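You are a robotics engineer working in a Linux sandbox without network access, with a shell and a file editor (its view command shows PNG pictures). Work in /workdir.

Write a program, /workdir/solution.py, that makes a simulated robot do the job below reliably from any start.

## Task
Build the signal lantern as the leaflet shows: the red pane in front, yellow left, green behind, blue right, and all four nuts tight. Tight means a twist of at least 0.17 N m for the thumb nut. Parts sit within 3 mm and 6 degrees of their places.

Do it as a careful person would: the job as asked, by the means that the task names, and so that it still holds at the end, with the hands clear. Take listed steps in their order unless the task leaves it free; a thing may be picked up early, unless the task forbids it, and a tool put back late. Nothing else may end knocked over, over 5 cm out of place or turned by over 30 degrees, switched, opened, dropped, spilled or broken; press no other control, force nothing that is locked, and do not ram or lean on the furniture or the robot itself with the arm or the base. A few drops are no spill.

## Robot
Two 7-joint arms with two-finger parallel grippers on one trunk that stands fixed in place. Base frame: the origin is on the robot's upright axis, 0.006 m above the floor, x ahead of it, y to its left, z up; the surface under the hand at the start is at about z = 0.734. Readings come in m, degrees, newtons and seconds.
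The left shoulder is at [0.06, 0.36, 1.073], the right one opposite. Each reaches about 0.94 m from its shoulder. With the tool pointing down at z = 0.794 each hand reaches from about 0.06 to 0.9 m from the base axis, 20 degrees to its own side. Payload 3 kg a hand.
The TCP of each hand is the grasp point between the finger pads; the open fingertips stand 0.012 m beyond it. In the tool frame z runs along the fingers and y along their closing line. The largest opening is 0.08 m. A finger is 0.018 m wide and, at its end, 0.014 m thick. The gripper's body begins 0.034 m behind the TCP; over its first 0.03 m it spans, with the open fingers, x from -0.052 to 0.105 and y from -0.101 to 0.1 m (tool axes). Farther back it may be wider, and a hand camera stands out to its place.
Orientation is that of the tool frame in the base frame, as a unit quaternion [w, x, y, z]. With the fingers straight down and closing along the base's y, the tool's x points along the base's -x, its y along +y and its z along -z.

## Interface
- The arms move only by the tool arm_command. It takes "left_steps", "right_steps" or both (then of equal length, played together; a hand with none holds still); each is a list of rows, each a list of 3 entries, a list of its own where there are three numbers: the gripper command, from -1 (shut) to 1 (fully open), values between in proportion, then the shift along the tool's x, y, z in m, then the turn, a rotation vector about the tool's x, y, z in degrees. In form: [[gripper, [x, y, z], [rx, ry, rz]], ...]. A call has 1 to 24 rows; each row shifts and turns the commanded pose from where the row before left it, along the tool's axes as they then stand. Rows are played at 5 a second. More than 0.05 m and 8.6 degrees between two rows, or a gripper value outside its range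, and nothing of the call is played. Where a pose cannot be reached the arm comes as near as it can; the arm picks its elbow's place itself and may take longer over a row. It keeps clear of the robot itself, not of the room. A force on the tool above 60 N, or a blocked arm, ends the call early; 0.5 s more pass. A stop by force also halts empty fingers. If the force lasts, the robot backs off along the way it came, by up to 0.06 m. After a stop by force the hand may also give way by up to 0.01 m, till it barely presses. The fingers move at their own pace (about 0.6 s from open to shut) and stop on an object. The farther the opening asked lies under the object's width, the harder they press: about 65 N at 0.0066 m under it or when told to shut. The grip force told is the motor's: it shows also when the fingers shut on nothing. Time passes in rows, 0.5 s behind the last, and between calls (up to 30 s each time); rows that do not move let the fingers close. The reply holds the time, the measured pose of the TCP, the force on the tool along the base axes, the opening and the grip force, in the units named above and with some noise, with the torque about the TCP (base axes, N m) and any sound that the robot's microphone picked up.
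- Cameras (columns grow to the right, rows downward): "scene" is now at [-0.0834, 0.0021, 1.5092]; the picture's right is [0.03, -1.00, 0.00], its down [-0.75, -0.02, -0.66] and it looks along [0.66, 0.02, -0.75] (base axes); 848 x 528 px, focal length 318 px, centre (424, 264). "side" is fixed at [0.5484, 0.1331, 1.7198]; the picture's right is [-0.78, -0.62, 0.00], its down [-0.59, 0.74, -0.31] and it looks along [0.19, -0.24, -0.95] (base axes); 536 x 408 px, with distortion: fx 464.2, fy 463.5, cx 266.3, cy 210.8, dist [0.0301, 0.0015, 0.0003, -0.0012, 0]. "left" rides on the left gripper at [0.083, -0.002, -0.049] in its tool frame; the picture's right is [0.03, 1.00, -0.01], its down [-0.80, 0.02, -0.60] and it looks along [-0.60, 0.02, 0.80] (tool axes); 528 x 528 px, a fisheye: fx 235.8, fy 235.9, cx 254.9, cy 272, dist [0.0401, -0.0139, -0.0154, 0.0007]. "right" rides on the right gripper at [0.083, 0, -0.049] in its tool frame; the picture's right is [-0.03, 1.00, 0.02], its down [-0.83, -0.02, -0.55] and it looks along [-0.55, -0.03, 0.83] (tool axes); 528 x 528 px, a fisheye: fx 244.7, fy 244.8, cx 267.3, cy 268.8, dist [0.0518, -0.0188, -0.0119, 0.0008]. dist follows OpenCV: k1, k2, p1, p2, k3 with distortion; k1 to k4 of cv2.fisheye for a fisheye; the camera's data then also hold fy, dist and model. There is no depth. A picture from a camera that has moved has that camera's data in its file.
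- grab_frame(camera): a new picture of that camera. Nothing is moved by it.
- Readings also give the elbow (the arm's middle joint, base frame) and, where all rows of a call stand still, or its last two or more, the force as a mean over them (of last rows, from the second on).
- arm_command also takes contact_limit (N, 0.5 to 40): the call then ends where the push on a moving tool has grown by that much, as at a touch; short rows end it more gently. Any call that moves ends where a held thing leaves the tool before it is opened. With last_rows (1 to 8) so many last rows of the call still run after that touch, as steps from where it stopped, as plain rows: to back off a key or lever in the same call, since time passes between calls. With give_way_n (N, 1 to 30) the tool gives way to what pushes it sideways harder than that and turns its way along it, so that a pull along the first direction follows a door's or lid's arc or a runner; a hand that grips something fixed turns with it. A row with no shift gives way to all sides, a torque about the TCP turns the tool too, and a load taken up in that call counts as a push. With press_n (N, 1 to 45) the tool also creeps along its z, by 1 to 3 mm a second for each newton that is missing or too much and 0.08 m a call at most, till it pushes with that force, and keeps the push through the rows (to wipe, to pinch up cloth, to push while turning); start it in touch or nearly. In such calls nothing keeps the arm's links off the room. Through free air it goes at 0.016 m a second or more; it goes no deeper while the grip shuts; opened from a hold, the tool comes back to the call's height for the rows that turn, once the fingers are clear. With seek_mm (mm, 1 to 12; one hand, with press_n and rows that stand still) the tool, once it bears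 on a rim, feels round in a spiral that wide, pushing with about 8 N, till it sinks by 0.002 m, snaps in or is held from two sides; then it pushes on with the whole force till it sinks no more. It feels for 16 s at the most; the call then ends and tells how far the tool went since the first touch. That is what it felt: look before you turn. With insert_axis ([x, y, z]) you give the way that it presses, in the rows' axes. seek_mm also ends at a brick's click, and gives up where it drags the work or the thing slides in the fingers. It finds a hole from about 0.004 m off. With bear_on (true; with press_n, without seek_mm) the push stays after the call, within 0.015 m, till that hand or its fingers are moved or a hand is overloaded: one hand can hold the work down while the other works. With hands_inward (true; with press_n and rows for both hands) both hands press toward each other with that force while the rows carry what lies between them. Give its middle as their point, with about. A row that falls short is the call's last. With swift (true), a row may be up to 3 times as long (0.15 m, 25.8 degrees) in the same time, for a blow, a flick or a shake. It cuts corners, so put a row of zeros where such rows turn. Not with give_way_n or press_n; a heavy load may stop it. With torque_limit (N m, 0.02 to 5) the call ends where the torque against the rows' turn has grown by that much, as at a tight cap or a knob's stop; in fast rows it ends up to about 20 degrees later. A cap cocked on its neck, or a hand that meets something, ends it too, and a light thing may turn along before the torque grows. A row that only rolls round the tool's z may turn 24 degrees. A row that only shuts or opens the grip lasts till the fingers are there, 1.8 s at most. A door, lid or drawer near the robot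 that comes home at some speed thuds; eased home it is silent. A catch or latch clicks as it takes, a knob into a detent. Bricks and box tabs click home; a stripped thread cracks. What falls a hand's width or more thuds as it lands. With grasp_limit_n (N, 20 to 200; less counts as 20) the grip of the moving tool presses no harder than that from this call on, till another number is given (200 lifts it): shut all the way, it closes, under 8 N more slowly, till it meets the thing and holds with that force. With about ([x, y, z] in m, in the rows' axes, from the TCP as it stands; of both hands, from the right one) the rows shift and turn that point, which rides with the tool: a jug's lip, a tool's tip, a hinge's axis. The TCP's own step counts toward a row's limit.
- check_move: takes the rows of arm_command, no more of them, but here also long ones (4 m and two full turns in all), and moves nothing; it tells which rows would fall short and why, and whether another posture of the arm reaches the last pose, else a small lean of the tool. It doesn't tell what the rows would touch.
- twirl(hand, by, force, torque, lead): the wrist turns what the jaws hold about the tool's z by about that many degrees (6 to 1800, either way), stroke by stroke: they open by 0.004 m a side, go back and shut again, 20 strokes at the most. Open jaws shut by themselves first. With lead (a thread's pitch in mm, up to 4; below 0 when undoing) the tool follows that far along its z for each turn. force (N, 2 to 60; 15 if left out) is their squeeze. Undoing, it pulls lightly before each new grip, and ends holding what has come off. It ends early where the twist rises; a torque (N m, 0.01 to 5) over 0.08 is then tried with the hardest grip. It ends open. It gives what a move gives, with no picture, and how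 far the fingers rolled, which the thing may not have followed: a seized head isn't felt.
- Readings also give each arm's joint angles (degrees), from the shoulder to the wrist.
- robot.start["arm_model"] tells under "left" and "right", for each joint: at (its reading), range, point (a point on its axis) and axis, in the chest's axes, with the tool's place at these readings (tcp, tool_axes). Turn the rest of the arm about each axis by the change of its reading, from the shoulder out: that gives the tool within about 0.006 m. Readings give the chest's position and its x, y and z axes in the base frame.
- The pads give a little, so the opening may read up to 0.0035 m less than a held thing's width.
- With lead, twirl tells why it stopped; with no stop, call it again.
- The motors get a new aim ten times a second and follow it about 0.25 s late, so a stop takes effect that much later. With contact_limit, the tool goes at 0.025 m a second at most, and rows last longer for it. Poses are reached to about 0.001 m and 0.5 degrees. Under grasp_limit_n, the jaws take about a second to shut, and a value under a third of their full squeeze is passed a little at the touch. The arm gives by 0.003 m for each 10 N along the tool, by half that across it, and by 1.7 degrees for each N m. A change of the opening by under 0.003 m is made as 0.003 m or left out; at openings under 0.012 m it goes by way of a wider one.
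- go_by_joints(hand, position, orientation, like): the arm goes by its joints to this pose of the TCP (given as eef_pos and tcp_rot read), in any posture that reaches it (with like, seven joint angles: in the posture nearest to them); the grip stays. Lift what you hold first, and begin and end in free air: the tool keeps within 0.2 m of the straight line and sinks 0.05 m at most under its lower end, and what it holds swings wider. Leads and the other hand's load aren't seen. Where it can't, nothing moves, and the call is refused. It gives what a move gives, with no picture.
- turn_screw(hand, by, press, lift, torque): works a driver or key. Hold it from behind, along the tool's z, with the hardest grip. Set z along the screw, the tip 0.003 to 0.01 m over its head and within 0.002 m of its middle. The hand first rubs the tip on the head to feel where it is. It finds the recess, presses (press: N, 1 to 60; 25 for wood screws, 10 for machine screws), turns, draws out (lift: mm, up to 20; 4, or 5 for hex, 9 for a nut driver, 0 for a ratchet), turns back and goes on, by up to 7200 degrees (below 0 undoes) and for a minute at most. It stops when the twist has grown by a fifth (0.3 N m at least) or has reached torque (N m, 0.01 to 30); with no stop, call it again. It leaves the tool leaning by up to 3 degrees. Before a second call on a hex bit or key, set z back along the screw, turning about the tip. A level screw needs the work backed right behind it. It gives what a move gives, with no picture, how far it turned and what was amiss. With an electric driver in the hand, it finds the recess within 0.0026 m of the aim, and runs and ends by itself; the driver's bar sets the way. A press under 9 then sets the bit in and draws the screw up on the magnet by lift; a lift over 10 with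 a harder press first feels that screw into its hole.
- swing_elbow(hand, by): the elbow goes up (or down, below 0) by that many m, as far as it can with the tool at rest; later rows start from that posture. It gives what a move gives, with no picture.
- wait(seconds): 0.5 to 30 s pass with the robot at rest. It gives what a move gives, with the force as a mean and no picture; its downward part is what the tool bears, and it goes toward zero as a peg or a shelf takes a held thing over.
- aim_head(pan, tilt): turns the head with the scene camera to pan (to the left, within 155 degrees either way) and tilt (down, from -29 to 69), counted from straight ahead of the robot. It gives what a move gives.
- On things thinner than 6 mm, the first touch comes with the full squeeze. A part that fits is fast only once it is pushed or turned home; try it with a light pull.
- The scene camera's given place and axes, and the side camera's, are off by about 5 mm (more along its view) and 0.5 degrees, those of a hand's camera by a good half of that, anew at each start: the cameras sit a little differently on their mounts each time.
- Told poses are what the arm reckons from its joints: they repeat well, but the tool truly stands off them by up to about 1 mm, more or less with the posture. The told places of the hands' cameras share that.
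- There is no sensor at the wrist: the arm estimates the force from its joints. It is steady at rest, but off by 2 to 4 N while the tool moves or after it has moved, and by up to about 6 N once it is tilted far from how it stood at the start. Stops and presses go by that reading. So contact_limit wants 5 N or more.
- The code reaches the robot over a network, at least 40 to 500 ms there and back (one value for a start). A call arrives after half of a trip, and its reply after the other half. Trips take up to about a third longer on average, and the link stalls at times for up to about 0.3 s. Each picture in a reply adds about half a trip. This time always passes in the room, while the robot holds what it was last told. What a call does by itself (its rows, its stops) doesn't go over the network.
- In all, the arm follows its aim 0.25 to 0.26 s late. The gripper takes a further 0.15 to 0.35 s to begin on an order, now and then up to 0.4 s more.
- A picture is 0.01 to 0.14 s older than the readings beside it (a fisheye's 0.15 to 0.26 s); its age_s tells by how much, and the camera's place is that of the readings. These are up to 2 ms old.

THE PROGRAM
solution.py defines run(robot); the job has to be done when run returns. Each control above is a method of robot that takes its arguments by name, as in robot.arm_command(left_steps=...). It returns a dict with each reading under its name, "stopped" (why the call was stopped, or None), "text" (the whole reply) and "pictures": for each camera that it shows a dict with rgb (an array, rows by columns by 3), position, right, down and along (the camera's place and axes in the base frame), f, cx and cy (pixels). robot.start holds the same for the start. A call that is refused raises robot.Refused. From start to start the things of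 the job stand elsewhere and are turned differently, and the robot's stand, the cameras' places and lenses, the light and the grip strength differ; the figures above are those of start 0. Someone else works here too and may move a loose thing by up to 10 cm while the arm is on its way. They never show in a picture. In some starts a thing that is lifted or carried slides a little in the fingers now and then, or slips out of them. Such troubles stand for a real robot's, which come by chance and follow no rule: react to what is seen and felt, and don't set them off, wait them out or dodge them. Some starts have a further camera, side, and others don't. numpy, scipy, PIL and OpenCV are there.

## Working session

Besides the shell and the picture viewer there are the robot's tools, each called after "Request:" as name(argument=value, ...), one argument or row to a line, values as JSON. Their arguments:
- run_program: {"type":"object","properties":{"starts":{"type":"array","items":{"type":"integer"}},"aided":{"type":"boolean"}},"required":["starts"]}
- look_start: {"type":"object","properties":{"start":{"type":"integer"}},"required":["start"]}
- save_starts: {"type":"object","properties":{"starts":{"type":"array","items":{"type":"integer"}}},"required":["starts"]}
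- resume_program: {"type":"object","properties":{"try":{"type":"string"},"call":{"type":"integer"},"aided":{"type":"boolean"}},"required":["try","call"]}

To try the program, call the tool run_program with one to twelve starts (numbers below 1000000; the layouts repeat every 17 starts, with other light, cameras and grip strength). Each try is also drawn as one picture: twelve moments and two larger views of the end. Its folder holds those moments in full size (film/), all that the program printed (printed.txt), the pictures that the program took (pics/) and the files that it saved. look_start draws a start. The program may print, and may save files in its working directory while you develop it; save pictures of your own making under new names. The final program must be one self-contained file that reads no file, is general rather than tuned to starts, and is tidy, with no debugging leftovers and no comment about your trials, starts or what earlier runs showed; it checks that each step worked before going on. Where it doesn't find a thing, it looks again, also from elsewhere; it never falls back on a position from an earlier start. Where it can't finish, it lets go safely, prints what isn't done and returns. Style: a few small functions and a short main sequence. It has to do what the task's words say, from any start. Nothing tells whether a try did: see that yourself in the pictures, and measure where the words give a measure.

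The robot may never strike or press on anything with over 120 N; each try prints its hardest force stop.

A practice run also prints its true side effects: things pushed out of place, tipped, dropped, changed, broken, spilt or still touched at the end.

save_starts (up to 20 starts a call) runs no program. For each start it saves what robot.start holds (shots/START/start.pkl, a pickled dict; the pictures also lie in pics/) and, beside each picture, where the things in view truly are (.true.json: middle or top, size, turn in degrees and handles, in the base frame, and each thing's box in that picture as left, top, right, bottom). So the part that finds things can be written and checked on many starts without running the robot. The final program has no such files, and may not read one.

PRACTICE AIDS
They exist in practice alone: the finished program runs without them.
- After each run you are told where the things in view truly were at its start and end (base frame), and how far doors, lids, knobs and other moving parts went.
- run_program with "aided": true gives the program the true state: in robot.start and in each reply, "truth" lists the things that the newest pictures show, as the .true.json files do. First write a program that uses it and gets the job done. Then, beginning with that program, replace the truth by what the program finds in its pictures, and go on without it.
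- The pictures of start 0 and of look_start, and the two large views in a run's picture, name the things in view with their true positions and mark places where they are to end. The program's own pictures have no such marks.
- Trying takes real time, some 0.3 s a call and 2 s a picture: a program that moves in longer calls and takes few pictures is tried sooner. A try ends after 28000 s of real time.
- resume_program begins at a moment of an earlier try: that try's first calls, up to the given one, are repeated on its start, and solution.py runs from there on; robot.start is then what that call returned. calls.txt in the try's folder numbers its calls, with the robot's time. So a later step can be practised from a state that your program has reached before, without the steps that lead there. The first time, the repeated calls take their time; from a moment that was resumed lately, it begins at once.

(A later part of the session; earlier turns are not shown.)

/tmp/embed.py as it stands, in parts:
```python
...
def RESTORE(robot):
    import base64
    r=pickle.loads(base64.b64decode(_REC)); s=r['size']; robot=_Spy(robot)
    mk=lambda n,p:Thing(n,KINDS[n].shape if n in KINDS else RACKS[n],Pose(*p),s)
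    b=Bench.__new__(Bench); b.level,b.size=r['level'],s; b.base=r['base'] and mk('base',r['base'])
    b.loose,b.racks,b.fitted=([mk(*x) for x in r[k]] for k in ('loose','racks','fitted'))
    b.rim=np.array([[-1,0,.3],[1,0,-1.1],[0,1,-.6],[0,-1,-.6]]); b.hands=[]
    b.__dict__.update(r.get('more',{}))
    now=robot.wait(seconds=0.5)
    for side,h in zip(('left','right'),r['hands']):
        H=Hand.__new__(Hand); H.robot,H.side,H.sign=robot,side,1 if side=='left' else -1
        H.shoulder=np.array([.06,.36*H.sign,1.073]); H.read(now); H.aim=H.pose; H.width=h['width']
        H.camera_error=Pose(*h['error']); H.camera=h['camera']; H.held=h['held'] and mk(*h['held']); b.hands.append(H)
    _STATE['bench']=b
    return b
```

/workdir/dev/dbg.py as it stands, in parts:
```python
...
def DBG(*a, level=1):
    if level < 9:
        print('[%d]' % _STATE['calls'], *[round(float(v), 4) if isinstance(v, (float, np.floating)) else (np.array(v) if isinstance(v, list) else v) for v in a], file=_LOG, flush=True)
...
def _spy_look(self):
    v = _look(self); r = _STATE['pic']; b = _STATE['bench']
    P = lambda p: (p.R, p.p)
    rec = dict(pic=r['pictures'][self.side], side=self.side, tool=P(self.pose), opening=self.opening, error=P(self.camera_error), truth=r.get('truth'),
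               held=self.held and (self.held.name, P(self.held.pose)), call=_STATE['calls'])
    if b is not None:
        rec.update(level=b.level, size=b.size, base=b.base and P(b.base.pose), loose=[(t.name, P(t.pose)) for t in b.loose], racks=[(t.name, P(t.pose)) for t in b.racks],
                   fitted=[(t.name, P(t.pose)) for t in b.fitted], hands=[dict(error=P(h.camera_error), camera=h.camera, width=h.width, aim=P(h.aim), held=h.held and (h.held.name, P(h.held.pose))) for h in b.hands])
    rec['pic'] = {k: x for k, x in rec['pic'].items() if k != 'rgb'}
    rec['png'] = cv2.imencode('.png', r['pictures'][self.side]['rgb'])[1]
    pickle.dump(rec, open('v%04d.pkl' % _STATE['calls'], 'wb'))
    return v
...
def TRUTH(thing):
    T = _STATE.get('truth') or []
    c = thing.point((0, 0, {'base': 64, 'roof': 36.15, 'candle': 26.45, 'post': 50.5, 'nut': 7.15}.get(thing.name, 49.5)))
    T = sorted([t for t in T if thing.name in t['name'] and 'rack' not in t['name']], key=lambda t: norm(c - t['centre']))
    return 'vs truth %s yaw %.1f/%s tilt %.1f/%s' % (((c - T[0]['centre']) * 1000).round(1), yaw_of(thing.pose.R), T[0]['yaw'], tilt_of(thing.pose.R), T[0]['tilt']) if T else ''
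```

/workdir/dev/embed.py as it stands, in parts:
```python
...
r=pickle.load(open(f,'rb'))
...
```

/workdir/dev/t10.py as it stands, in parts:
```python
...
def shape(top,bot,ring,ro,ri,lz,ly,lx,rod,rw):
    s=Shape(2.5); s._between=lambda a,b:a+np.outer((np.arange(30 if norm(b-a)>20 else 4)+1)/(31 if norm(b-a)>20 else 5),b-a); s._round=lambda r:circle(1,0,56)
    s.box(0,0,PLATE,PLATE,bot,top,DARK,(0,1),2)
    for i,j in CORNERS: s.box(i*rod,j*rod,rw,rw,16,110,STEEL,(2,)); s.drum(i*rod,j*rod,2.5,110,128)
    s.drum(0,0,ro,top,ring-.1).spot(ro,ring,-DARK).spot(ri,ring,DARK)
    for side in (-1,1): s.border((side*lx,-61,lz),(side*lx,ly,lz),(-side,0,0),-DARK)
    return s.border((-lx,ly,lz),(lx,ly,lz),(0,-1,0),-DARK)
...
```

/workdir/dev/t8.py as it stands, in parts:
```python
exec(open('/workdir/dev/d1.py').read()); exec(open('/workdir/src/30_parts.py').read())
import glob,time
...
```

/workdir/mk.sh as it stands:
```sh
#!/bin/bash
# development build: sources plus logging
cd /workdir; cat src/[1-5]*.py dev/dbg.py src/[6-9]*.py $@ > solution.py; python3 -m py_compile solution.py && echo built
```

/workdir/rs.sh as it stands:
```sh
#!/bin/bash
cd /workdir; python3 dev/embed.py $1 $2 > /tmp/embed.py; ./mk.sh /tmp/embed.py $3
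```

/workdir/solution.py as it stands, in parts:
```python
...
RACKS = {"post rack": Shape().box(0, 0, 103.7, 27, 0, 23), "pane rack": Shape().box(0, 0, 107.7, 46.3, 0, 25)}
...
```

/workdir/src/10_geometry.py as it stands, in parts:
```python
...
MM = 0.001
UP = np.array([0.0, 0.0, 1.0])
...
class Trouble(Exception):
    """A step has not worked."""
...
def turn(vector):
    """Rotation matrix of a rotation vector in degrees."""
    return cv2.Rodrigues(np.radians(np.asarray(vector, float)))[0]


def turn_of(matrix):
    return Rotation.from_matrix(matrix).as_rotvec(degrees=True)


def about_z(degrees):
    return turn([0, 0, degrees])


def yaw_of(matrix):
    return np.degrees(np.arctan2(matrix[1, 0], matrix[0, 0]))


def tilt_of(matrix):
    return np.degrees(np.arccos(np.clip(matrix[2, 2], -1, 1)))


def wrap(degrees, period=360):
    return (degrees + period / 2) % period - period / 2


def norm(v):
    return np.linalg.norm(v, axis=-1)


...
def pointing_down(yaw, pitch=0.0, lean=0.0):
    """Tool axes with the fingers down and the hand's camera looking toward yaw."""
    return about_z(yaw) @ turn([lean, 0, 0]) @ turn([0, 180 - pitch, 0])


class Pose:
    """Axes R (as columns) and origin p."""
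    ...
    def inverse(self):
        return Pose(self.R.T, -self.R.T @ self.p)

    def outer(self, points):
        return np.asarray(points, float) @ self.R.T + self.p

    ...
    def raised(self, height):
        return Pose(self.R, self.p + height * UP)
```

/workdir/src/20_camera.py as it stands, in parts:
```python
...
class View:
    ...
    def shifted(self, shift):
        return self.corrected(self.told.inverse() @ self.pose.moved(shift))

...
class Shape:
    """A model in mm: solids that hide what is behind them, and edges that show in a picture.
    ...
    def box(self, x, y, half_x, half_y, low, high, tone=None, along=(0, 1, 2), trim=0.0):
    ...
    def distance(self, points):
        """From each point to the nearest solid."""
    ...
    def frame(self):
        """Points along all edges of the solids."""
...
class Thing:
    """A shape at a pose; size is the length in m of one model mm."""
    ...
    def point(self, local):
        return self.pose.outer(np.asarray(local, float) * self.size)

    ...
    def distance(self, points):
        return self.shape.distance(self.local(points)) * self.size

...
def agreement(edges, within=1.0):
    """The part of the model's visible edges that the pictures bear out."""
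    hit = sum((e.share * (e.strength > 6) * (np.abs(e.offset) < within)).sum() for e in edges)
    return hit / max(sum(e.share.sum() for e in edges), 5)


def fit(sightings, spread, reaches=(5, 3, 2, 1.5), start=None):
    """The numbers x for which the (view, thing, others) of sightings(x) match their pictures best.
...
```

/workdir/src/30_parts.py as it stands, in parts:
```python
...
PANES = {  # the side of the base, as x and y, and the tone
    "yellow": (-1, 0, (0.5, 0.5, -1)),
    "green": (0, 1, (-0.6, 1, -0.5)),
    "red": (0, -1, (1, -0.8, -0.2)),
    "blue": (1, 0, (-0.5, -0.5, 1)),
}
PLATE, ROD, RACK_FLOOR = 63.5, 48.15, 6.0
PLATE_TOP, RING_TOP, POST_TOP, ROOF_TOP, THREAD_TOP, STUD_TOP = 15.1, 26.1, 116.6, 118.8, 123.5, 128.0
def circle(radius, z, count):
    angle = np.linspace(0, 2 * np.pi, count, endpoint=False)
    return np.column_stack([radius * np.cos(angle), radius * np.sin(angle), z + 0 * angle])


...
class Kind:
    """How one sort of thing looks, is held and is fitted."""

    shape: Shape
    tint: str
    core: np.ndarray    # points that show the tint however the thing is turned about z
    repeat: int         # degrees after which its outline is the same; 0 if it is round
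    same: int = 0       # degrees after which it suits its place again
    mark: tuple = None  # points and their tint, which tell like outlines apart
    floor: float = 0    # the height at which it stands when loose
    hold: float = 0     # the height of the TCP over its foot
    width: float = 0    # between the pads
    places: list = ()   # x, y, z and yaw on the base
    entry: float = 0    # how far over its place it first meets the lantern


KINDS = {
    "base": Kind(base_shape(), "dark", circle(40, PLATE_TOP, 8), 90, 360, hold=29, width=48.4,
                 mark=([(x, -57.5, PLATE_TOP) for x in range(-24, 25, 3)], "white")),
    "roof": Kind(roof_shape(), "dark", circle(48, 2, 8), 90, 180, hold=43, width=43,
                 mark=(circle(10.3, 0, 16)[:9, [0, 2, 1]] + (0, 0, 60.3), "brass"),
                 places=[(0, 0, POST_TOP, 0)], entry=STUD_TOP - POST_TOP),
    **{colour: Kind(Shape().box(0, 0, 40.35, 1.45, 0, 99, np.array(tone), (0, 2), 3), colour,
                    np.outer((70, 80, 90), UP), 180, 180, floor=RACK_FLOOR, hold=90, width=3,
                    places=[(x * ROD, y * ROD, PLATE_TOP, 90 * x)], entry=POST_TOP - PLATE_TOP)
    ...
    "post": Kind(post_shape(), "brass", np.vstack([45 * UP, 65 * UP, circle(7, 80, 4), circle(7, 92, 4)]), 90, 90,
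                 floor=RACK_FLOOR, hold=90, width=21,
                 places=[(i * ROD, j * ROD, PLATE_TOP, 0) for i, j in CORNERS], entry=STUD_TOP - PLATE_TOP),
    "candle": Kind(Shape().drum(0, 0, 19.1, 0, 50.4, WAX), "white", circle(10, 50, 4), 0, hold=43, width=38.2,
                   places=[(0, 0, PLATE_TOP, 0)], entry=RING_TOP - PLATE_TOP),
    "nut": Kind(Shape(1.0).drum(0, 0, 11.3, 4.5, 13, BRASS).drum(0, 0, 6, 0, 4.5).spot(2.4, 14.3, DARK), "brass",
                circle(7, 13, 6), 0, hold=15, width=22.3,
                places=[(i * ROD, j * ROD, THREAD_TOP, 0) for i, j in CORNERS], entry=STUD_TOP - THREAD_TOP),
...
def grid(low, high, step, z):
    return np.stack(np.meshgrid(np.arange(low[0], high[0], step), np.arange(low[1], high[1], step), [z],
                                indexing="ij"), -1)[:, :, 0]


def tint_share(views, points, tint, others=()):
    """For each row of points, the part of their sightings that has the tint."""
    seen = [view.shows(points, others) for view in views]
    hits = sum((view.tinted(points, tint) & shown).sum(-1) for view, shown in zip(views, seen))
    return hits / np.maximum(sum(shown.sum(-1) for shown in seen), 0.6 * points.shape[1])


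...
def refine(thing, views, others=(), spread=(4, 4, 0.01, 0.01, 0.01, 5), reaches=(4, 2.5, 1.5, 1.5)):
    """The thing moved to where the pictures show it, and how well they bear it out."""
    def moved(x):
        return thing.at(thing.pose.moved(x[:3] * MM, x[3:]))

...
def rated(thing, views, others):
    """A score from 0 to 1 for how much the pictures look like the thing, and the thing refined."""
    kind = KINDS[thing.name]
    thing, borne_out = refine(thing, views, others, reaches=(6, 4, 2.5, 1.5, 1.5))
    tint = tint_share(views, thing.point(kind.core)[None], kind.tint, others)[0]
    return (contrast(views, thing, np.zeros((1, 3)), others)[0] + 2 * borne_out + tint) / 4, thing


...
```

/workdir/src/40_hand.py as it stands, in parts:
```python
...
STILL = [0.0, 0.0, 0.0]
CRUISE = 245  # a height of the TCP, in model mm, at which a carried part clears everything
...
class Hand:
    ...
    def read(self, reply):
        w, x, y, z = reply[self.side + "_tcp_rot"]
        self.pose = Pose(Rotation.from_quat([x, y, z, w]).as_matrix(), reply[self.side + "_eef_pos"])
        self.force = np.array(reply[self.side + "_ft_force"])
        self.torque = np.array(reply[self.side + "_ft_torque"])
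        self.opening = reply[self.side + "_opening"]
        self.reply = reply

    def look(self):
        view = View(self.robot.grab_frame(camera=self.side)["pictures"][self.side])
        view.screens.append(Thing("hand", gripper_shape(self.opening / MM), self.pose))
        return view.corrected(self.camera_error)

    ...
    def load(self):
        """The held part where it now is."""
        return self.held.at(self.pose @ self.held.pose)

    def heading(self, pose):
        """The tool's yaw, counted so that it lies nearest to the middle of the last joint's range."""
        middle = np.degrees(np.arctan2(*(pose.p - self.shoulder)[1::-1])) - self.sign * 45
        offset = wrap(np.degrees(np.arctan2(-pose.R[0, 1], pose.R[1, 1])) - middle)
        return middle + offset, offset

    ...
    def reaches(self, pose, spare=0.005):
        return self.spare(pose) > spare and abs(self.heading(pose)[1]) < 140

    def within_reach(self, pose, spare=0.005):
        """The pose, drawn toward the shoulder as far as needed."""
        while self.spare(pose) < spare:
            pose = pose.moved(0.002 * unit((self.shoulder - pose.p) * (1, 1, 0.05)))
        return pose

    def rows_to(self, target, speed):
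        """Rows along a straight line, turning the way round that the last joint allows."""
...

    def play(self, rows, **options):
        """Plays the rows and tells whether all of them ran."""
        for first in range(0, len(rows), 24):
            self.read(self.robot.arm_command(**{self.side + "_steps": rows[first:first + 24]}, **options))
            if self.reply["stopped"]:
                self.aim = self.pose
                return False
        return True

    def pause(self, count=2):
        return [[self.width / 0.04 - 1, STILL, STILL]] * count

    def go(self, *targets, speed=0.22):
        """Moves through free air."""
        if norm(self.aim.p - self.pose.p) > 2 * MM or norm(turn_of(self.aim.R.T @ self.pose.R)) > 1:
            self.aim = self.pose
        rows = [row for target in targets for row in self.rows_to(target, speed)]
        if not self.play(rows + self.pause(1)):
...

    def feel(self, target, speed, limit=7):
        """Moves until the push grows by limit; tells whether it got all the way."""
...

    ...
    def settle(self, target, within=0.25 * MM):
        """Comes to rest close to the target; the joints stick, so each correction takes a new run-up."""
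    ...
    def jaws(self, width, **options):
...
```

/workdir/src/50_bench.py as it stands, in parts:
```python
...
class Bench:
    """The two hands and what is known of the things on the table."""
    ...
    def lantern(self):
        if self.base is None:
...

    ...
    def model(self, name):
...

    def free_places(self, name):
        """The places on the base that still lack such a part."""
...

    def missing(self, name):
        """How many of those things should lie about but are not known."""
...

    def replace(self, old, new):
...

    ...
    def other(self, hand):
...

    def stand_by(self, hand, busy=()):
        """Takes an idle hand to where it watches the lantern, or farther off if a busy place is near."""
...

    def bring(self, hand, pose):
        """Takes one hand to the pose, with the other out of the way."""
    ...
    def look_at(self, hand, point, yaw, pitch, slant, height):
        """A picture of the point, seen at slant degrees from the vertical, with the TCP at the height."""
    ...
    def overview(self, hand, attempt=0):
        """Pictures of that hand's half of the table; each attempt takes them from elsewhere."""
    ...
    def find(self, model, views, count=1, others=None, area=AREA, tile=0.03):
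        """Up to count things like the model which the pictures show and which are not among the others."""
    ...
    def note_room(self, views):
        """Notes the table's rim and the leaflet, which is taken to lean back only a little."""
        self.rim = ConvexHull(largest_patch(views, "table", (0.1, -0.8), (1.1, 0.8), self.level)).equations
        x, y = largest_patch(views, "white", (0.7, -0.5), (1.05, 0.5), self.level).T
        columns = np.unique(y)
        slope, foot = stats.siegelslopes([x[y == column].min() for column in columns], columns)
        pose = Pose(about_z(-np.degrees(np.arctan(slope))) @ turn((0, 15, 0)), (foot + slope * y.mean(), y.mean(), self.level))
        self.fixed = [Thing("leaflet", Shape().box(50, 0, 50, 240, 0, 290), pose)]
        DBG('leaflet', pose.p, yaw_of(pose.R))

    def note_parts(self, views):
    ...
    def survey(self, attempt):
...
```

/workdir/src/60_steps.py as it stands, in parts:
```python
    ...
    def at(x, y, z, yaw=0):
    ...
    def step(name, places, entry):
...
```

View /workdir/pics/a0.png

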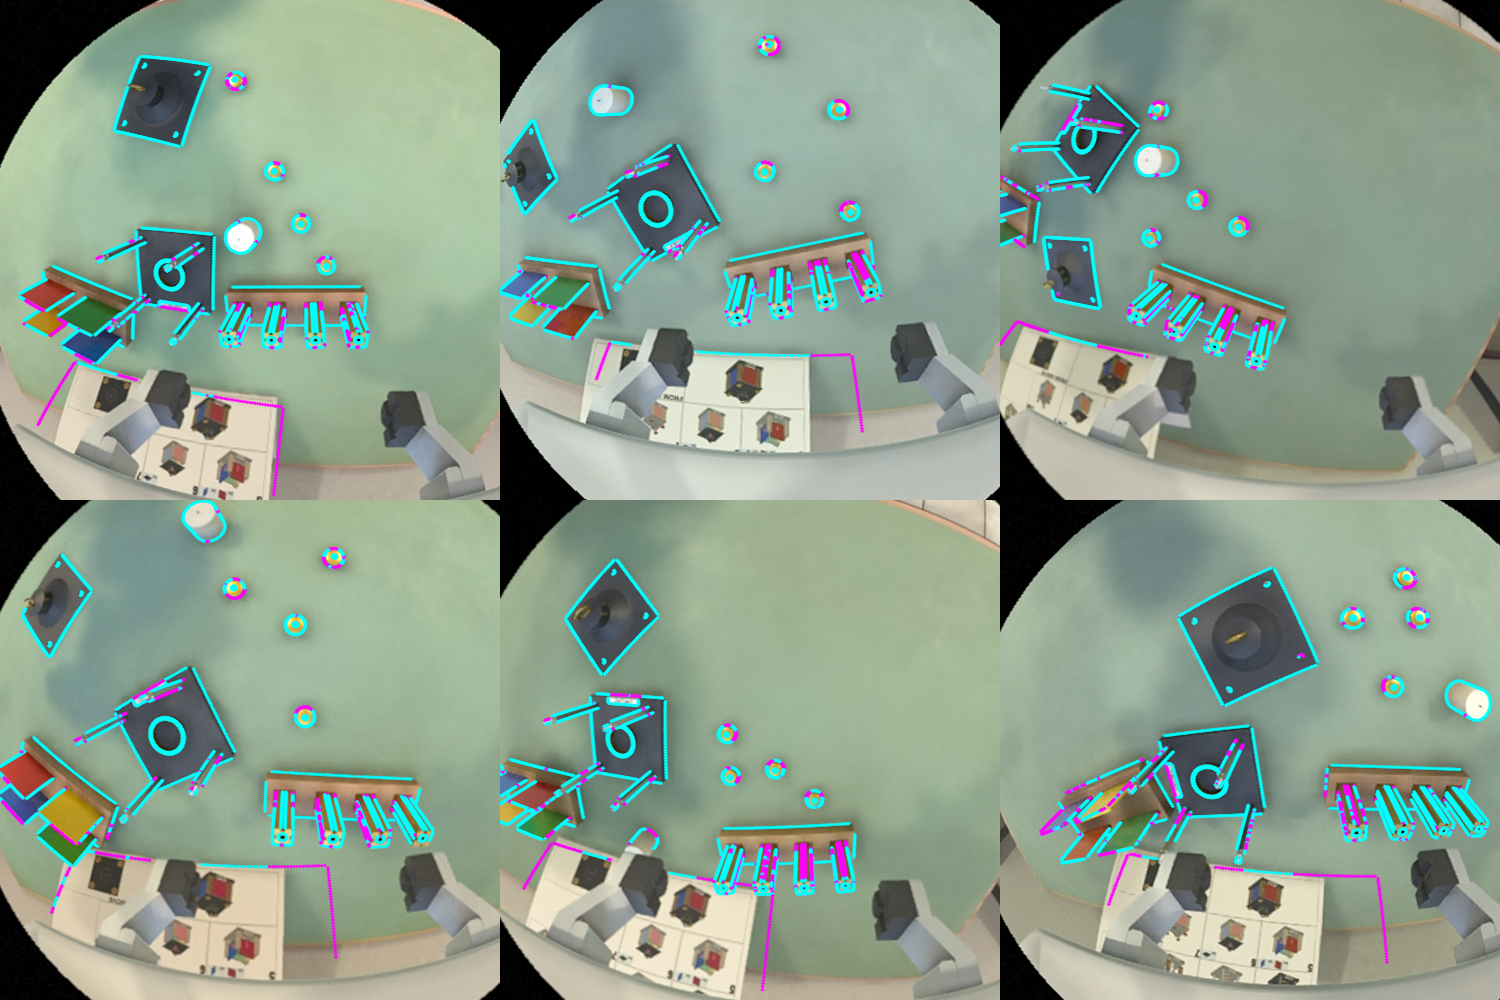

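```bash
cd /workdir && cp src/60_steps.py dev/old_steps.py && rm src/60_steps.py && sed -i 's/Shape().box(50, 0, 50, 240, 0, 290)/Shape().box(50, 0, 50, 290, 0, 290)/' src/50_bench.py
cat > src/60_grips.py <<'EOF'
# ---------------------------------------------------------------- choosing a grip

def twins(pose, step):
    """The pose turned about its z in steps; a step of 0 stands for any turn."""
    return [pose @ Pose(about_z(yaw)) for yaw in range(0, 360, step or 15)]


def open_width(part, room):
    return KINDS[part.name].width * part.size + 2 * room


def grips(part):
    """(cost, tool pose in the part's frame) for the ways to hold the part."""
    kind = KINDS[part.name]
    leans = (0, -3, 3, -6, 6) if part.name in PANES else (0,)
    for yaw, pitch, lean in itertools.product(range(0, 360, kind.repeat or 15), range(-kind.slant, kind.slant + 1, 8), leans):
        yield abs(pitch) / 10 + abs(lean) / 2, Pose(pointing_down(yaw, pitch, lean), kind.hold * part.size * UP)


def effort(bench, hand, tool, opening, others):
    """What speaks against that pose of the tool; infinite if it is out of reach or blocked."""
    if not hand.reaches(tool) or not hand.reaches(tool.raised(0.03)):
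        return np.inf
    body = hand.body(tool, opening)
    if body.point(body.shape.frame)[:, 2].min() < bench.level:
        return np.inf
    gap = body.gap([thing for thing in others if thing.distance(tool.p[None])[0] < 0.17])
    if gap < 2 * MM:
        return np.inf
    return (hand.heading(tool)[1] / 120) ** 2 + max(0, 0.012 - gap) / 0.003 + max(0, 0.03 - hand.spare(tool)) / 0.015


def best_goal(bench, hand, part, grip, goals, others):
    """(effort, goal) for the easiest of the goals with the part held by that grip."""
    kind = KINDS[part.name]
    options = [pose for goal in goals for pose in twins(goal, kind.same)
               if hand.reaches((pose @ grip).raised((kind.entry + 10) * part.size))]
    return min(((effort(bench, hand, pose @ grip, open_width(part, 4 * MM), others), pose) for pose in options),
               key=lambda option: option[0], default=(np.inf, None))


def plan_grip(bench, part, goals):
    """(effort, hand, grip) for the easiest way to take the part to one of the goals."""
    others = bench.things(but=part)
    best = (np.inf, None, None)
    for (cost, grip), hand in itertools.product(sorted(grips(part), key=lambda option: option[0]), bench.hands):
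        if cost < best[0] - 0.3:
            cost += effort(bench, hand, part.pose @ grip, open_width(part, 8 * MM), others)
        if cost < best[0] - 0.3:
            cost += best_goal(bench, hand, part, grip, goals, others)[0]
            best = min(best, (cost, hand, grip), key=lambda option: option[0])
    return best


def free_spots(bench, part):
    """A roomy spot on the table for each hand."""
    spots = grid((0.42, -0.42), (0.7, 0.43), 0.02, bench.level).reshape(-1, 3)
    room = np.minimum(bench.room(spots, bench.things(but=part)), 0.13)
    return [Pose(None, spots[np.argmax(room - 0.1 * norm(spots[:, :2] - (0.55, 0.2 * hand.sign)))])
            for hand in bench.hands]


def building_site(bench):
    """Where both hands can work on the base, with room round it; its own place if that will do."""
    base = bench.base
    spots = np.concatenate([[base.pose.p], grid((0.44, -0.2), (0.72, 0.21), 0.01, bench.level).reshape(-1, 3)])
    plate = base.point(grid((-PLATE, -PLATE), (PLATE + 1, PLATE + 1), PLATE / 2, 0).reshape(-1, 3)) - base.pose.p
    room = bench.room((spots[:, None] + plate).reshape(-1, 3), bench.things(but=base)).reshape(len(spots), -1).min(1)
    spare = np.array([min(hand.spare(Pose(pointing_down(0), p + 0.24 * UP)) for hand in bench.hands) for p in spots])
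    way = norm(spots - base.pose.p)
    cramped, stretched = np.maximum(0.07 - room, 0) / 0.03, np.maximum(0.11 - spare, 0) / 0.015
    return spots[np.argmin(cramped ** 2 + stretched ** 2 + way / 0.2 + (way > 0) + 100 * (room < 0.012))]


EOF
cat > src/70_handling.py <<'EOF'
# ---------------------------------------------------------------- taking and setting down

def spot(bench, part, views, others, radius=0.02):
    """The part where the pictures show it now, within radius of where it was last seen; else None."""
    score, seen = rated(part, views, others)
    DBG('spot', part.name, score, (seen.pose.p - part.pose.p) * 1000, TRUTH(seen))
    if score > 0.8:
        return seen
    for near in bench.find(bench.model(part.name), views, 1, others, part.pose.p[:2] + [[-radius], [radius]], radius / 3):
        alike = twins(near.pose, KINDS[part.name].same)
        return part.at(min(alike, key=lambda pose: norm(turn_of(pose.R.T @ part.pose.R))))
    return None


def grips_it(hand, part):
    width = open_width(part, 0)
    return 0.8 * width - 1.5 * MM < hand.opening < width + 4 * MM


def check_hold(hand):
    part = hand.held
    if not grips_it(hand, part):
        hand.held = None
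        raise Trouble(f"the {part.name} is not in the {hand.side} hand")


def take(bench, part, hand, grip):
    """Grips the part and lifts it a little. If it is seen to have shifted, only notes that."""
    DBG('take', part.name, hand.side, round(hand.heading(part.pose @ grip)[1]), 180 - tilt_of(grip.R), hand.spare(part.pose @ grip))
    hand.width = 0.08
    bench.bring(hand, (part.pose @ grip).raised(0.055))
    seen = spot(bench, part, [bench.look(hand)], bench.things(but=part))
    if seen is None:
        raise Trouble(f"the {part.name} is no longer where it was")
    bench.replace(part, seen)
    if norm(seen.pose.p - part.pose.p) > 6 * MM or norm(turn_of(seen.pose.R.T @ part.pose.R)) > 10:
        return
    hand.jaws(open_width(part, 8 * MM))
    hand.settle((seen.pose @ grip).raised(0.027), 0.5 * MM)
    if not hand.feel(hand.aim.raised(-0.027), 0.025, 8):
        raise Trouble(f"the fingers met something beside the {part.name}")
    hand.jaws(0, grasp_limit_n=200 if part.name == "base" else 40)
    hand.play(hand.pause(3))
    hand.held = part.at(hand.pose.inverse() @ seen.pose)
    check_hold(hand)
    bench.replace(seen, None)
    hand.feel(hand.aim.raised(0.028), 0.025, 35)
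    check_hold(hand)


def release(hand, part):
    hand.jaws(open_width(part, 4 * MM))
    hand.held = None
    if not hand.feel(hand.aim.raised(0.025), 0.025, 10):
        raise Trouble(f"the fingers do not come off the {part.name}")
    hand.go(hand.within_reach(hand.aim.raised(0.03)), speed=0.1)


def choose_goal(bench, hand, goals):
    cost, goal = best_goal(bench, hand, hand.held, hand.held.pose.inverse(), goals, bench.things())
    if cost == np.inf:
        raise Trouble(f"the {hand.held.name} cannot be placed as it sits in the hand")
    return goal


def set_down(bench, hand, goals):
    """Stands the held part on the table at the easiest of the goals."""
    part, goal = hand.held, choose_goal(bench, hand, goals)
    tool = goal @ part.pose.inverse()
    bench.bring(hand, tool.raised(0.06))
    check_hold(hand)
    limit = 17 if part.name == "base" else 6
    if hand.feel(tool.raised(0.008), 0.025, limit + 2):
        hand.feel(tool.raised(-0.008), 0.008, limit)
    check_hold(hand)
    DBG('set down', part.name, (hand.pose.p - tool.p) * 1000)
    if hand.pose.p[2] - tool.p[2] > 0.01:
        raise Trouble(f"something is in the way under the {part.name}")
    bench.replace(None, part.at(goal))
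    release(hand, part)


def make_room(bench):
    """Moves the base to where both hands can work on it, unless it stands there already."""
    site = building_site(bench)
    DBG('site', site, bench.base.pose.p)
    if norm(site - bench.base.pose.p) > 0.015:
        goals = [Pose(bench.base.pose.R, site)]
        _, hand, grip = plan_grip(bench, bench.base, goals)
        if hand:
            take(bench, bench.base, hand, grip)
        if not hand or not hand.held:
            raise Trouble("the base cannot be taken")
        set_down(bench, hand, goals)
        find_lantern(bench, [bench.look_at(hand, bench.base.point(50 * UP), 0, 0, 30, 0.2)])


def fetch(bench, name):
    """The hand that has taken such a part. If no grip suits both ends, the part goes by way of a free spot."""
    goals = [bench.base.pose @ place for place in bench.free_places(name)]
    for _ in range(6):
        for hand in bench.hands:
            if hand.held:
                return hand
        plans = [(*plan_grip(bench, part, goals), part, None) for part in bench.loose if part.name == name]
        if not plans:
            raise Trouble(f"no loose {name} is to be seen")
        if min(plan[0] for plan in plans) > 7:
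            spots = free_spots(bench, None)
            plans = [(*plan_grip(bench, plan[3], spots), plan[3], spots) for plan in plans]
        cost, hand, grip, part, spots = min(plans, key=lambda plan: plan[0])
        DBG('plan', name, [round(plan[0], 1) for plan in plans], bool(spots))
        if hand is None:
            raise Trouble(f"no hand can get at the {name}")
        take(bench, part, hand, grip)
        if hand.held and spots:
            set_down(bench, hand, spots)
    raise Trouble(f"no grip on the {name} suits its place")


EOF
cat > src/80_fitting.py <<'EOF'
# ---------------------------------------------------------------- fitting a part

def seat(held, x):
    """The held part shifted and turned in the tool's frame."""
    return held.at(Pose(turn(x[3:6]), np.multiply(x[:3], MM)) @ held.pose)


def seat_spread(held):
    return (3, 0.5, 3, 0.4, 4, 0.4) if held.name in ("post", *PANES) else (3, 0.5, 3, 1, 4, 3)


def follow_slide(bench, hand, views):
    """Finds the held part again if it has slid between the pads."""
    held, others = hand.held, bench.things()

    def tried(start):
        slid = seat(held, start)
        x, edges = fit(lambda x: [(view, held.at(hand.pose @ seat(slid, x).pose), others) for view in views],
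                       seat_spread(held), (6, 4, 2.5, 1.5))
        return agreement(edges) - 0.003 * norm(start), seat(slid, x)

    options = [tried(np.zeros(6))]
    if options[0][0] < 0.8:
        options += [tried(np.array([x, 0, z, 0, pitch, 0.0]))
                    for x, z, pitch in itertools.product((-5, 0, 5), (0, 7), (-14, -7, 0, 7, 14))]
    score, hand.held = max(options, key=lambda option: option[0])
    DBG('slide', options[0][0], score, (hand.held.point(KINDS[held.name].hold * UP) - held.point(KINDS[held.name].hold * UP)) * 1000, turn_of(hand.held.pose.R @ held.pose.R.T))


def sight(bench, hand):
    """Measures the lantern, and the held part against it, with the cameras of both hands."""
    own, second = bench.look(hand), bench.look(bench.other(hand))
    if hand.held:
        check_hold(hand)
        follow_slide(bench, hand, [own, second])
    held, base = hand.held, bench.base

    def sightings(x):
        bench.base = base.at(base.pose.moved(x[6:9] * MM, x[9] * UP))
        hand.held = held and seat(held, x)
        things = [*([hand.load()] if held else []), *bench.lantern()]
        return [(view, thing, [other for other in things + bench.loose if other is not thing])
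                for thing in things for view in (own, second.shifted(x[10:] * MM))
                if thing is things[0] or thing.name in ("base", "post", "roof")]

    x, edges = fit(sightings, [*seat_spread(held or base), 2, 2, 0.5, 1.5, 1, 1, 1], (6, 4, 2.5, 1.5, 1.5))
    DBG('sight', x.round(2), round(agreement(edges[2 if held else 0:]), 2), [round(agreement([e]), 2) for e in edges])
    DBG('     base', TRUTH(bench.base), '| held', held and TRUTH(hand.load()))
    if agreement(edges[2 if held else 0:]) < 0.45:
        raise Trouble("the lantern is no longer where it was")
    return [own, second.shifted(x[10:] * MM)]


def see_play(bench, views):
    """Measures how the posts and the roof sit within their play."""
    things = bench.things() + [hand.load() for hand in bench.hands if hand.held]
    for index, part in enumerate(things[1:1 + len(bench.fitted)]):
        if part.name in ("post", "roof"):
            others = [thing for thing in things if thing is not part]
            seen, score = refine(part, views, others, (0.15, 0.15, 0.1, 0.01, 0.01, 1.5))
            bench.fitted[index] = part.at(bench.base.pose.inverse() @ seen.pose)
            DBG('     play', part.name, round(score, 2), bench.fitted[index].pose.p / bench.size, wrap(yaw_of(bench.fitted[index].pose.R), 90))


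def between_posts(bench, place):
    """A pane's place, lined up with the grooves of its two posts."""
    ends = []
    for end in place.outer(np.array([(-40, 0, 100), (40, 0, 100)]) * bench.size):
        post = min((part for part in bench.fitted if part.name == "post"), key=lambda part: norm(part.pose.p - end))
        ends.append(min(post.point(circle(9, 101, 4)), key=lambda groove: norm(groove - end)))
    way, middle = ends[1] - ends[0], (ends[0] + ends[1]) / 2
    return Pose(about_z(np.degrees(np.arctan2(way[1], way[0]))), (*middle[:2], place.p[2]))


def lower(hand, home, entry):
    """Lowers the hand by touch toward the height home: slowly where the part enters and where it lands."""
    for height, speed, limit in ((max(entry - 5 * MM, 3 * MM), 0.005, 7), (3 * MM, 0.02, 10), (-3 * MM, 0.005, 7)):
        drop = hand.aim.p[2] - home - height
        if drop > 0.1 * MM and not hand.feel(hand.aim.raised(-drop), speed, limit):
            break
    check_hold(hand)


def insert(bench, hand):
    """Lowers the held part into a free place of the lantern, and gives that place."""
    name = hand.held.name
    entry = KINDS[name].entry * bench.size
    goals = [bench.base.pose @ place for place in bench.free_places(name)]
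    place = bench.base.pose.inverse() @ choose_goal(bench, hand, goals)

    def tool(height=0.0):
        exact = between_posts(bench, place) if name in PANES else place
        return (bench.base.pose @ exact @ hand.held.pose.inverse()).raised(height)

    def is_home():
        DBG('home?', name, (hand.pose.p - tool().p) * 1000)
        return hand.pose.p[2] - tool().p[2] < 1.7 * MM

    bench.bring(hand, tool(entry + 0.025))
    bench.stand_by(bench.other(hand))
    sight(bench, hand)
    for attempt in range(3):
        hand.go(tool(entry + 6 * MM), speed=0.05)
        views = sight(bench, hand)
        if name in PANES:
            see_play(bench, views)
        hand.settle(tool(entry + 2 * MM))
        lower(hand, tool().p[2], entry)
        if not is_home():
            sight(bench, hand)
        if not is_home():
            if attempt:
                hand.play(hand.pause(3), press_n=8, seek_mm=2)
                hand.aim = hand.pose
            lower(hand, tool().p[2], entry)
        if is_home():
            return place
        hand.feel(hand.aim.raised(tool(entry + 6 * MM).p[2] - hand.aim.p[2]), 0.02, 25)
    raise Trouble(f"the {name} does not go into its place")


def note_fitted(bench, name, place, views):
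    """Notes such a part as fitted at the place if the pictures show it there, and tells whether they do."""
    part = bench.model(name).at(bench.base.pose @ place)
    score, seen = rated(part, views, bench.things())
    DBG('fitted?', name, score, (seen.pose.p - part.pose.p) * 1000, tint_share(views, part.point(KINDS[name].core)[None], KINDS[name].tint, bench.things()), TRUTH(part))
    bench.fitted.append(part.at(place))
    see_play(bench, views)
    return True


def fit_part(bench, name):
    hand = fetch(bench, name)
    place = insert(bench, hand)
    release(hand, hand.held)
    hand.width = 0.08
    hand.go(hand.within_reach(hand.aim.raised(max(bench.level + 0.16 - hand.aim.p[2], 0.01))), speed=0.1)
    if not note_fitted(bench, name, place, sight(bench, hand)):
        raise Trouble(f"the {name} is not seen in its place")


# ---------------------------------------------------------------- tightening a nut

def resisted_twist(hand):
    """Turns the nut in small steps with the hardest grip until it is tight; gives the twist that it bore."""
    hand.jaws(0, grasp_limit_n=200)
    twists = [0.0] * 4
    while np.mean(twists[-4:]) < 2.2 * TIGHT and len(twists) < 26:
        hand.play(hand.rolls(2, 2))
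        twists.append(hand.torque[2])
    DBG('twists', twists[4:])
    return np.mean(twists[-4:])


def tighten(bench, nut):
    """Runs the nut down its stud in strokes that keep the hand clear of the chimney, until it is tight."""
    def tool(angle):
        stud = bench.base.pose.outer(nut.point(KINDS["nut"].hold * UP))
        x, y, _ = bench.base.pose.p - stud
        return Pose(pointing_down(np.degrees(np.arctan2(y, x)) + angle), stud)

    sweeps = {hand: [angle for angle in range(45, -46, -5) if hand.reaches(tool(angle))] for hand in bench.hands}
    hand = max(sweeps, key=lambda hand: len(sweeps[hand]) - abs(hand.heading(tool(0))[1]) / 100)
    if len(sweeps[hand]) < 10:
        raise Trouble("no hand can turn the nut")
    first, sweep = sweeps[hand][0], np.ptp(sweeps[hand])
    DBG('tighten', hand.side, first, sweep, hand.heading(tool(0))[1])
    hand.width = 0.08
    bench.bring(hand, tool(first).raised(0.04))
    bench.stand_by(bench.other(hand))
    sight(bench, hand)
    hand.width = open_width(nut, 6 * MM)
    hand.go(tool(first).raised(0.015), speed=0.05)
    if not hand.feel(tool(first), 0.02, 8):
        raise Trouble("the fingers met something beside the nut")
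    seated = nut.pose.p[2] < (ROOF_TOP + 0.5) * nut.size
    for stroke in range(3200 // sweep):
        if stroke % 8 == 0:
            hand.settle(tool(first), 0.4 * MM)
        hand.jaws(0, grasp_limit_n=40)
        if not grips_it(hand, nut):
            raise Trouble("the nut is not on its stud")
        tight = False
        if seated:
            tight, seated = resisted_twist(hand) > 1.6 * TIGHT, False
        else:
            ran = hand.play(hand.rows_to(hand.aim.raised(-0.7 * MM), 0.02) + hand.rolls(sweep, 12), torque_limit=0.3)
            nut.pose.p[2] = max(nut.pose.p[2] - PITCH * sweep / 360, (ROOF_TOP - 0.4) * nut.size)
            seated = not ran or (nut.pose.p[2] < (ROOF_TOP - 0.3) * nut.size and stroke % 4 == 0)
        hand.width = open_width(nut, 6 * MM)
        if tight:
            DBG('tight', stroke)
            return release(hand, nut)
        hand.play(hand.pause(2) + hand.rolls(turn_of(hand.aim.R.T @ tool(first).R)[2], 23) + hand.rows_to(tool(first), 0.02))
        if stroke % 8 == 7:
            sight(bench, hand)
    raise Trouble("the nut does not get tight")


EOF
cat > src/90_main.py <<'EOF'
# ---------------------------------------------------------------- the job

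def find_lantern(bench, views):
    base = spot(bench, bench.base, views, bench.loose, 0.12)
    if base is None:
        raise Trouble("the lantern is not to be seen")
    bench.base = base


def withdraw(bench):
    """Raises both hands; one that holds no part opens a little first."""
    for hand in bench.hands:
        if not hand.held:
            hand.jaws(hand.opening + 8 * MM)
        rise = bench.level + CRUISE * bench.size - hand.pose.p[2]
        if rise > 0.02:
            hand.aim = hand.pose
            hand.feel(hand.within_reach(hand.pose.raised(rise)), 0.025, 30)


def look_again(bench, attempt):
    """Checks everything that is known against new pictures, and searches for what is missing."""
    withdraw(bench)
    for hand in bench.hands:
        hand.width = hand.width if hand.held else 0.08
    if bench.rim is None:
        return
    views = [view for hand in bench.hands for view in bench.overview(hand, attempt)]
    scores = [rated(thing, sorted(views, key=lambda view: norm(view.pose.p[:2] - thing.pose.p[:2]))[:3], bench.things(but=thing)) for thing in bench.loose]
    DBG('again', [(thing.name, round(score, 2)) for score, thing in scores].__repr__())
    bench.loose = [thing for score, thing in scores if score > 0.65]
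    if bench.base:
        base = spot(bench, bench.base, views, bench.loose, 0.12)
        bench.base = base or bench.base
    bench.note_parts(views)


def persist(bench, step, *arguments):
    """Does a step; where it goes wrong, looks again and starts it anew."""
    for attempt in itertools.count():
        try:
            if attempt:
                look_again(bench, attempt - 1)
            return step(*arguments)
        except Trouble as trouble:
            DBG('TROUBLE', trouble)
            if attempt == 4:
                raise
            print(f"Trying again: {trouble}.")


def let_go(bench):
    """Sets down what is still held, and takes the hands away from the work."""
    withdraw(bench)
    for hand in bench.hands:
        if hand.held:
            set_down(bench, hand, free_spots(bench, None))
    for hand in bench.hands:
        bench.stand_by(hand, [hand.shoulder])


def run(robot):
    bench = Bench(robot)
    attempts = itertools.count()
    try:
        persist(bench, lambda: bench.survey(next(attempts)))
        persist(bench, make_room, bench)
        for name in ORDER:
            persist(bench, fit_part, bench, name)
            if name == "nut":
                persist(bench, tighten, bench, bench.fitted[-1])
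        for nut in bench.fitted[-4:-1]:
            persist(bench, tighten, bench, nut)
        print("The lantern is built and its nuts are tight.")
    except (Trouble, robot.Refused) as trouble:
        print(f"Not done: {trouble}. Still to be fitted: {', '.join(ORDER[len(bench.fitted):])}.")
    let_go(bench)
EOF
python3 - <<'EOF'
import re
def sub(f,a,b):
    s=open(f).read(); assert a in s,(f,a); open(f,'w').write(s.replace(a,b))
sub('src/30_parts.py','PLATE, ROD, RACK_FLOOR =','''ORDER = ["candle", *["post"] * 4, *PANES, "roof", *["nut"] * 4]
TIGHT, PITCH = 0.17, 0.85 * MM  # of a nut: N m, and m for each turn
PLATE, ROD, RACK_FLOOR =''')
sub('src/30_parts.py','    places: list = ()','    slant: int = 0      # how far the tool may be pitched against it\n    places: list = ()')
sub('src/30_parts.py','hold=29, width=48.4,','hold=29, width=48.4, slant=16,')
sub('src/30_parts.py','hold=43, width=43,','hold=43, width=43, slant=24,')
sub('src/30_parts.py','hold=90, width=3,','hold=90, width=3, slant=24,')
sub('src/30_parts.py','hold=90, width=21,','hold=90, width=21, slant=40,')
sub('src/30_parts.py','hold=43, width=38.2,','hold=43, width=38.2, slant=40,')
sub('src/30_parts.py','hold=15, width=22.3,','hold=15.5, width=22.3, slant=32,')
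sub('src/40_hand.py','''    def play(self''','''    def rolls(self, degrees, step):
        """Rows that only turn the tool about its z."""
        count = int(abs(degrees) / step - 1e-6) + 1
        self.aim = self.aim @ Pose(about_z(degrees))
        return [[self.width / 0.04 - 1, STILL, [0.0, 0.0, float(degrees / count)]]] * count

    def play(self''')
sub('dev/dbg.py',"racks=[(t.name, P(t.pose)) for t in b.racks],","fixed=[P(t.pose) for t in b.fixed], rim=b.rim,")
sub('dev/embed.py',"KINDS[n].shape if n in KINDS else RACKS[n]","KINDS[n].shape")
sub('dev/embed.py',"b.loose,b.racks,b.fitted=([mk(*x) for x in r[k]] for k in ('loose','racks','fitted'))","b.loose,b.fitted=([mk(*x) for x in r[k]] for k in ('loose','fitted')); b.fixed=[Thing('leaflet',Shape().box(50,0,50,290,0,290),Pose(*p)) for p in r['fixed']]")
sub('dev/embed.py',"b.rim=np.array([[-1,0,.3],[1,0,-1.1],[0,1,-.6],[0,-1,-.6]]);","b.rim=r['rim'];")
EOF
./mk.sh; grep -h "grasp_limit" runs/010_start9/log.txt | cut -c1-220; ls runs; tail -3 runs/010_start9/calls.txt
```

```text
built
[49]    . arm_command right {'grasp_limit_n': 40} p [678.1  17.2 788.2] F [ 2.3 -0.5  0.9] T [-0.03  0.25  0.12] w 0.0401 34.8 
[82]    . arm_command left {'grasp_limit_n': 40} p [810.3 175.1 844.4] F [-0.5  0.9  1. ] T [-0.04  0.    0.23] w 0.0225 34.4 
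[118]    . arm_command left {'grasp_limit_n': 40} p [793.8 341.8 844.2] F [-0.1  0.2  0.2] T [0.05 0.08 0.24] w 0.0225 34.7 
[150]    . arm_command left {'grasp_limit_n': 40} p [804.9 230.  845.1] F [-0.5  1.6  1.9] T [-0.13  0.12  0.09] w 0.0225 34.4 
[183]    . arm_command left {'grasp_limit_n': 40} p [799.2 285.9 845.1] F [ 0.6  1.  -1.2] T [-0.14  0.08  0.23] w 0.0225 35.2 
[219]    . arm_command right {'grasp_limit_n': 40} p [ 742.  -124.1  844.4] F [-0.3 -2.   1. ] T [0.11 0.   0.12] w 0.0031 35.1 
[251]    . arm_command right {'grasp_limit_n': 40} p [ 749.5 -241.8  844.4] F [ 1.6 -2.4  0.4] T [0.18 0.16 0.15] w 0.0031 34.5 
[285]    . arm_command right {'grasp_limit_n': 40} p [ 810.  -238.9  844.5] F [-0.2 -0.9 -0.5] T [-0.12 -0.01 -0.06] w 0.0031 34.5 
[319]    . arm_command right {'grasp_limit_n': 40} p [ 804.1 -121.4  844.1] F [ 1.1  1.7 -2. ] T [-0.27  0.03 -0.02] w 0.0031 34.9 
[355]    . arm_command right {'grasp_limit_n': 40} p [ 611.3 -203.8  788.8] F [-2.7 -1.6 -0.5] T [-0.01 -0.31 -0.02] w 0.0457 38.8 
[389]    . arm_command left {'grasp_limit_n': 40} p [572.7 372.  758.4] F [-1.2  1.2 -1. ] T [-0.13  0.09  0.14] w 0.0238 34.1 
002_start13
003_start13
005_start9
006_start9
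007_start102
007_start104
007_start105
007_start106
007_start107
007_start108
007_start110
007_start113
007_start114
007_start115
007_start116
007_start117
008_start9
009_start9
010_start13
010_start9
011_start9
012_start9
013_start9
014_start9
015_start9
407 686.9 s arm_command
408 687.1 s grab_frame
409 687.4 s grab_frame
```

```bash
cd /workdir && ./mk.sh && python3 -m pyflakes solution.py 2>/dev/null | head
```

```text
built
```

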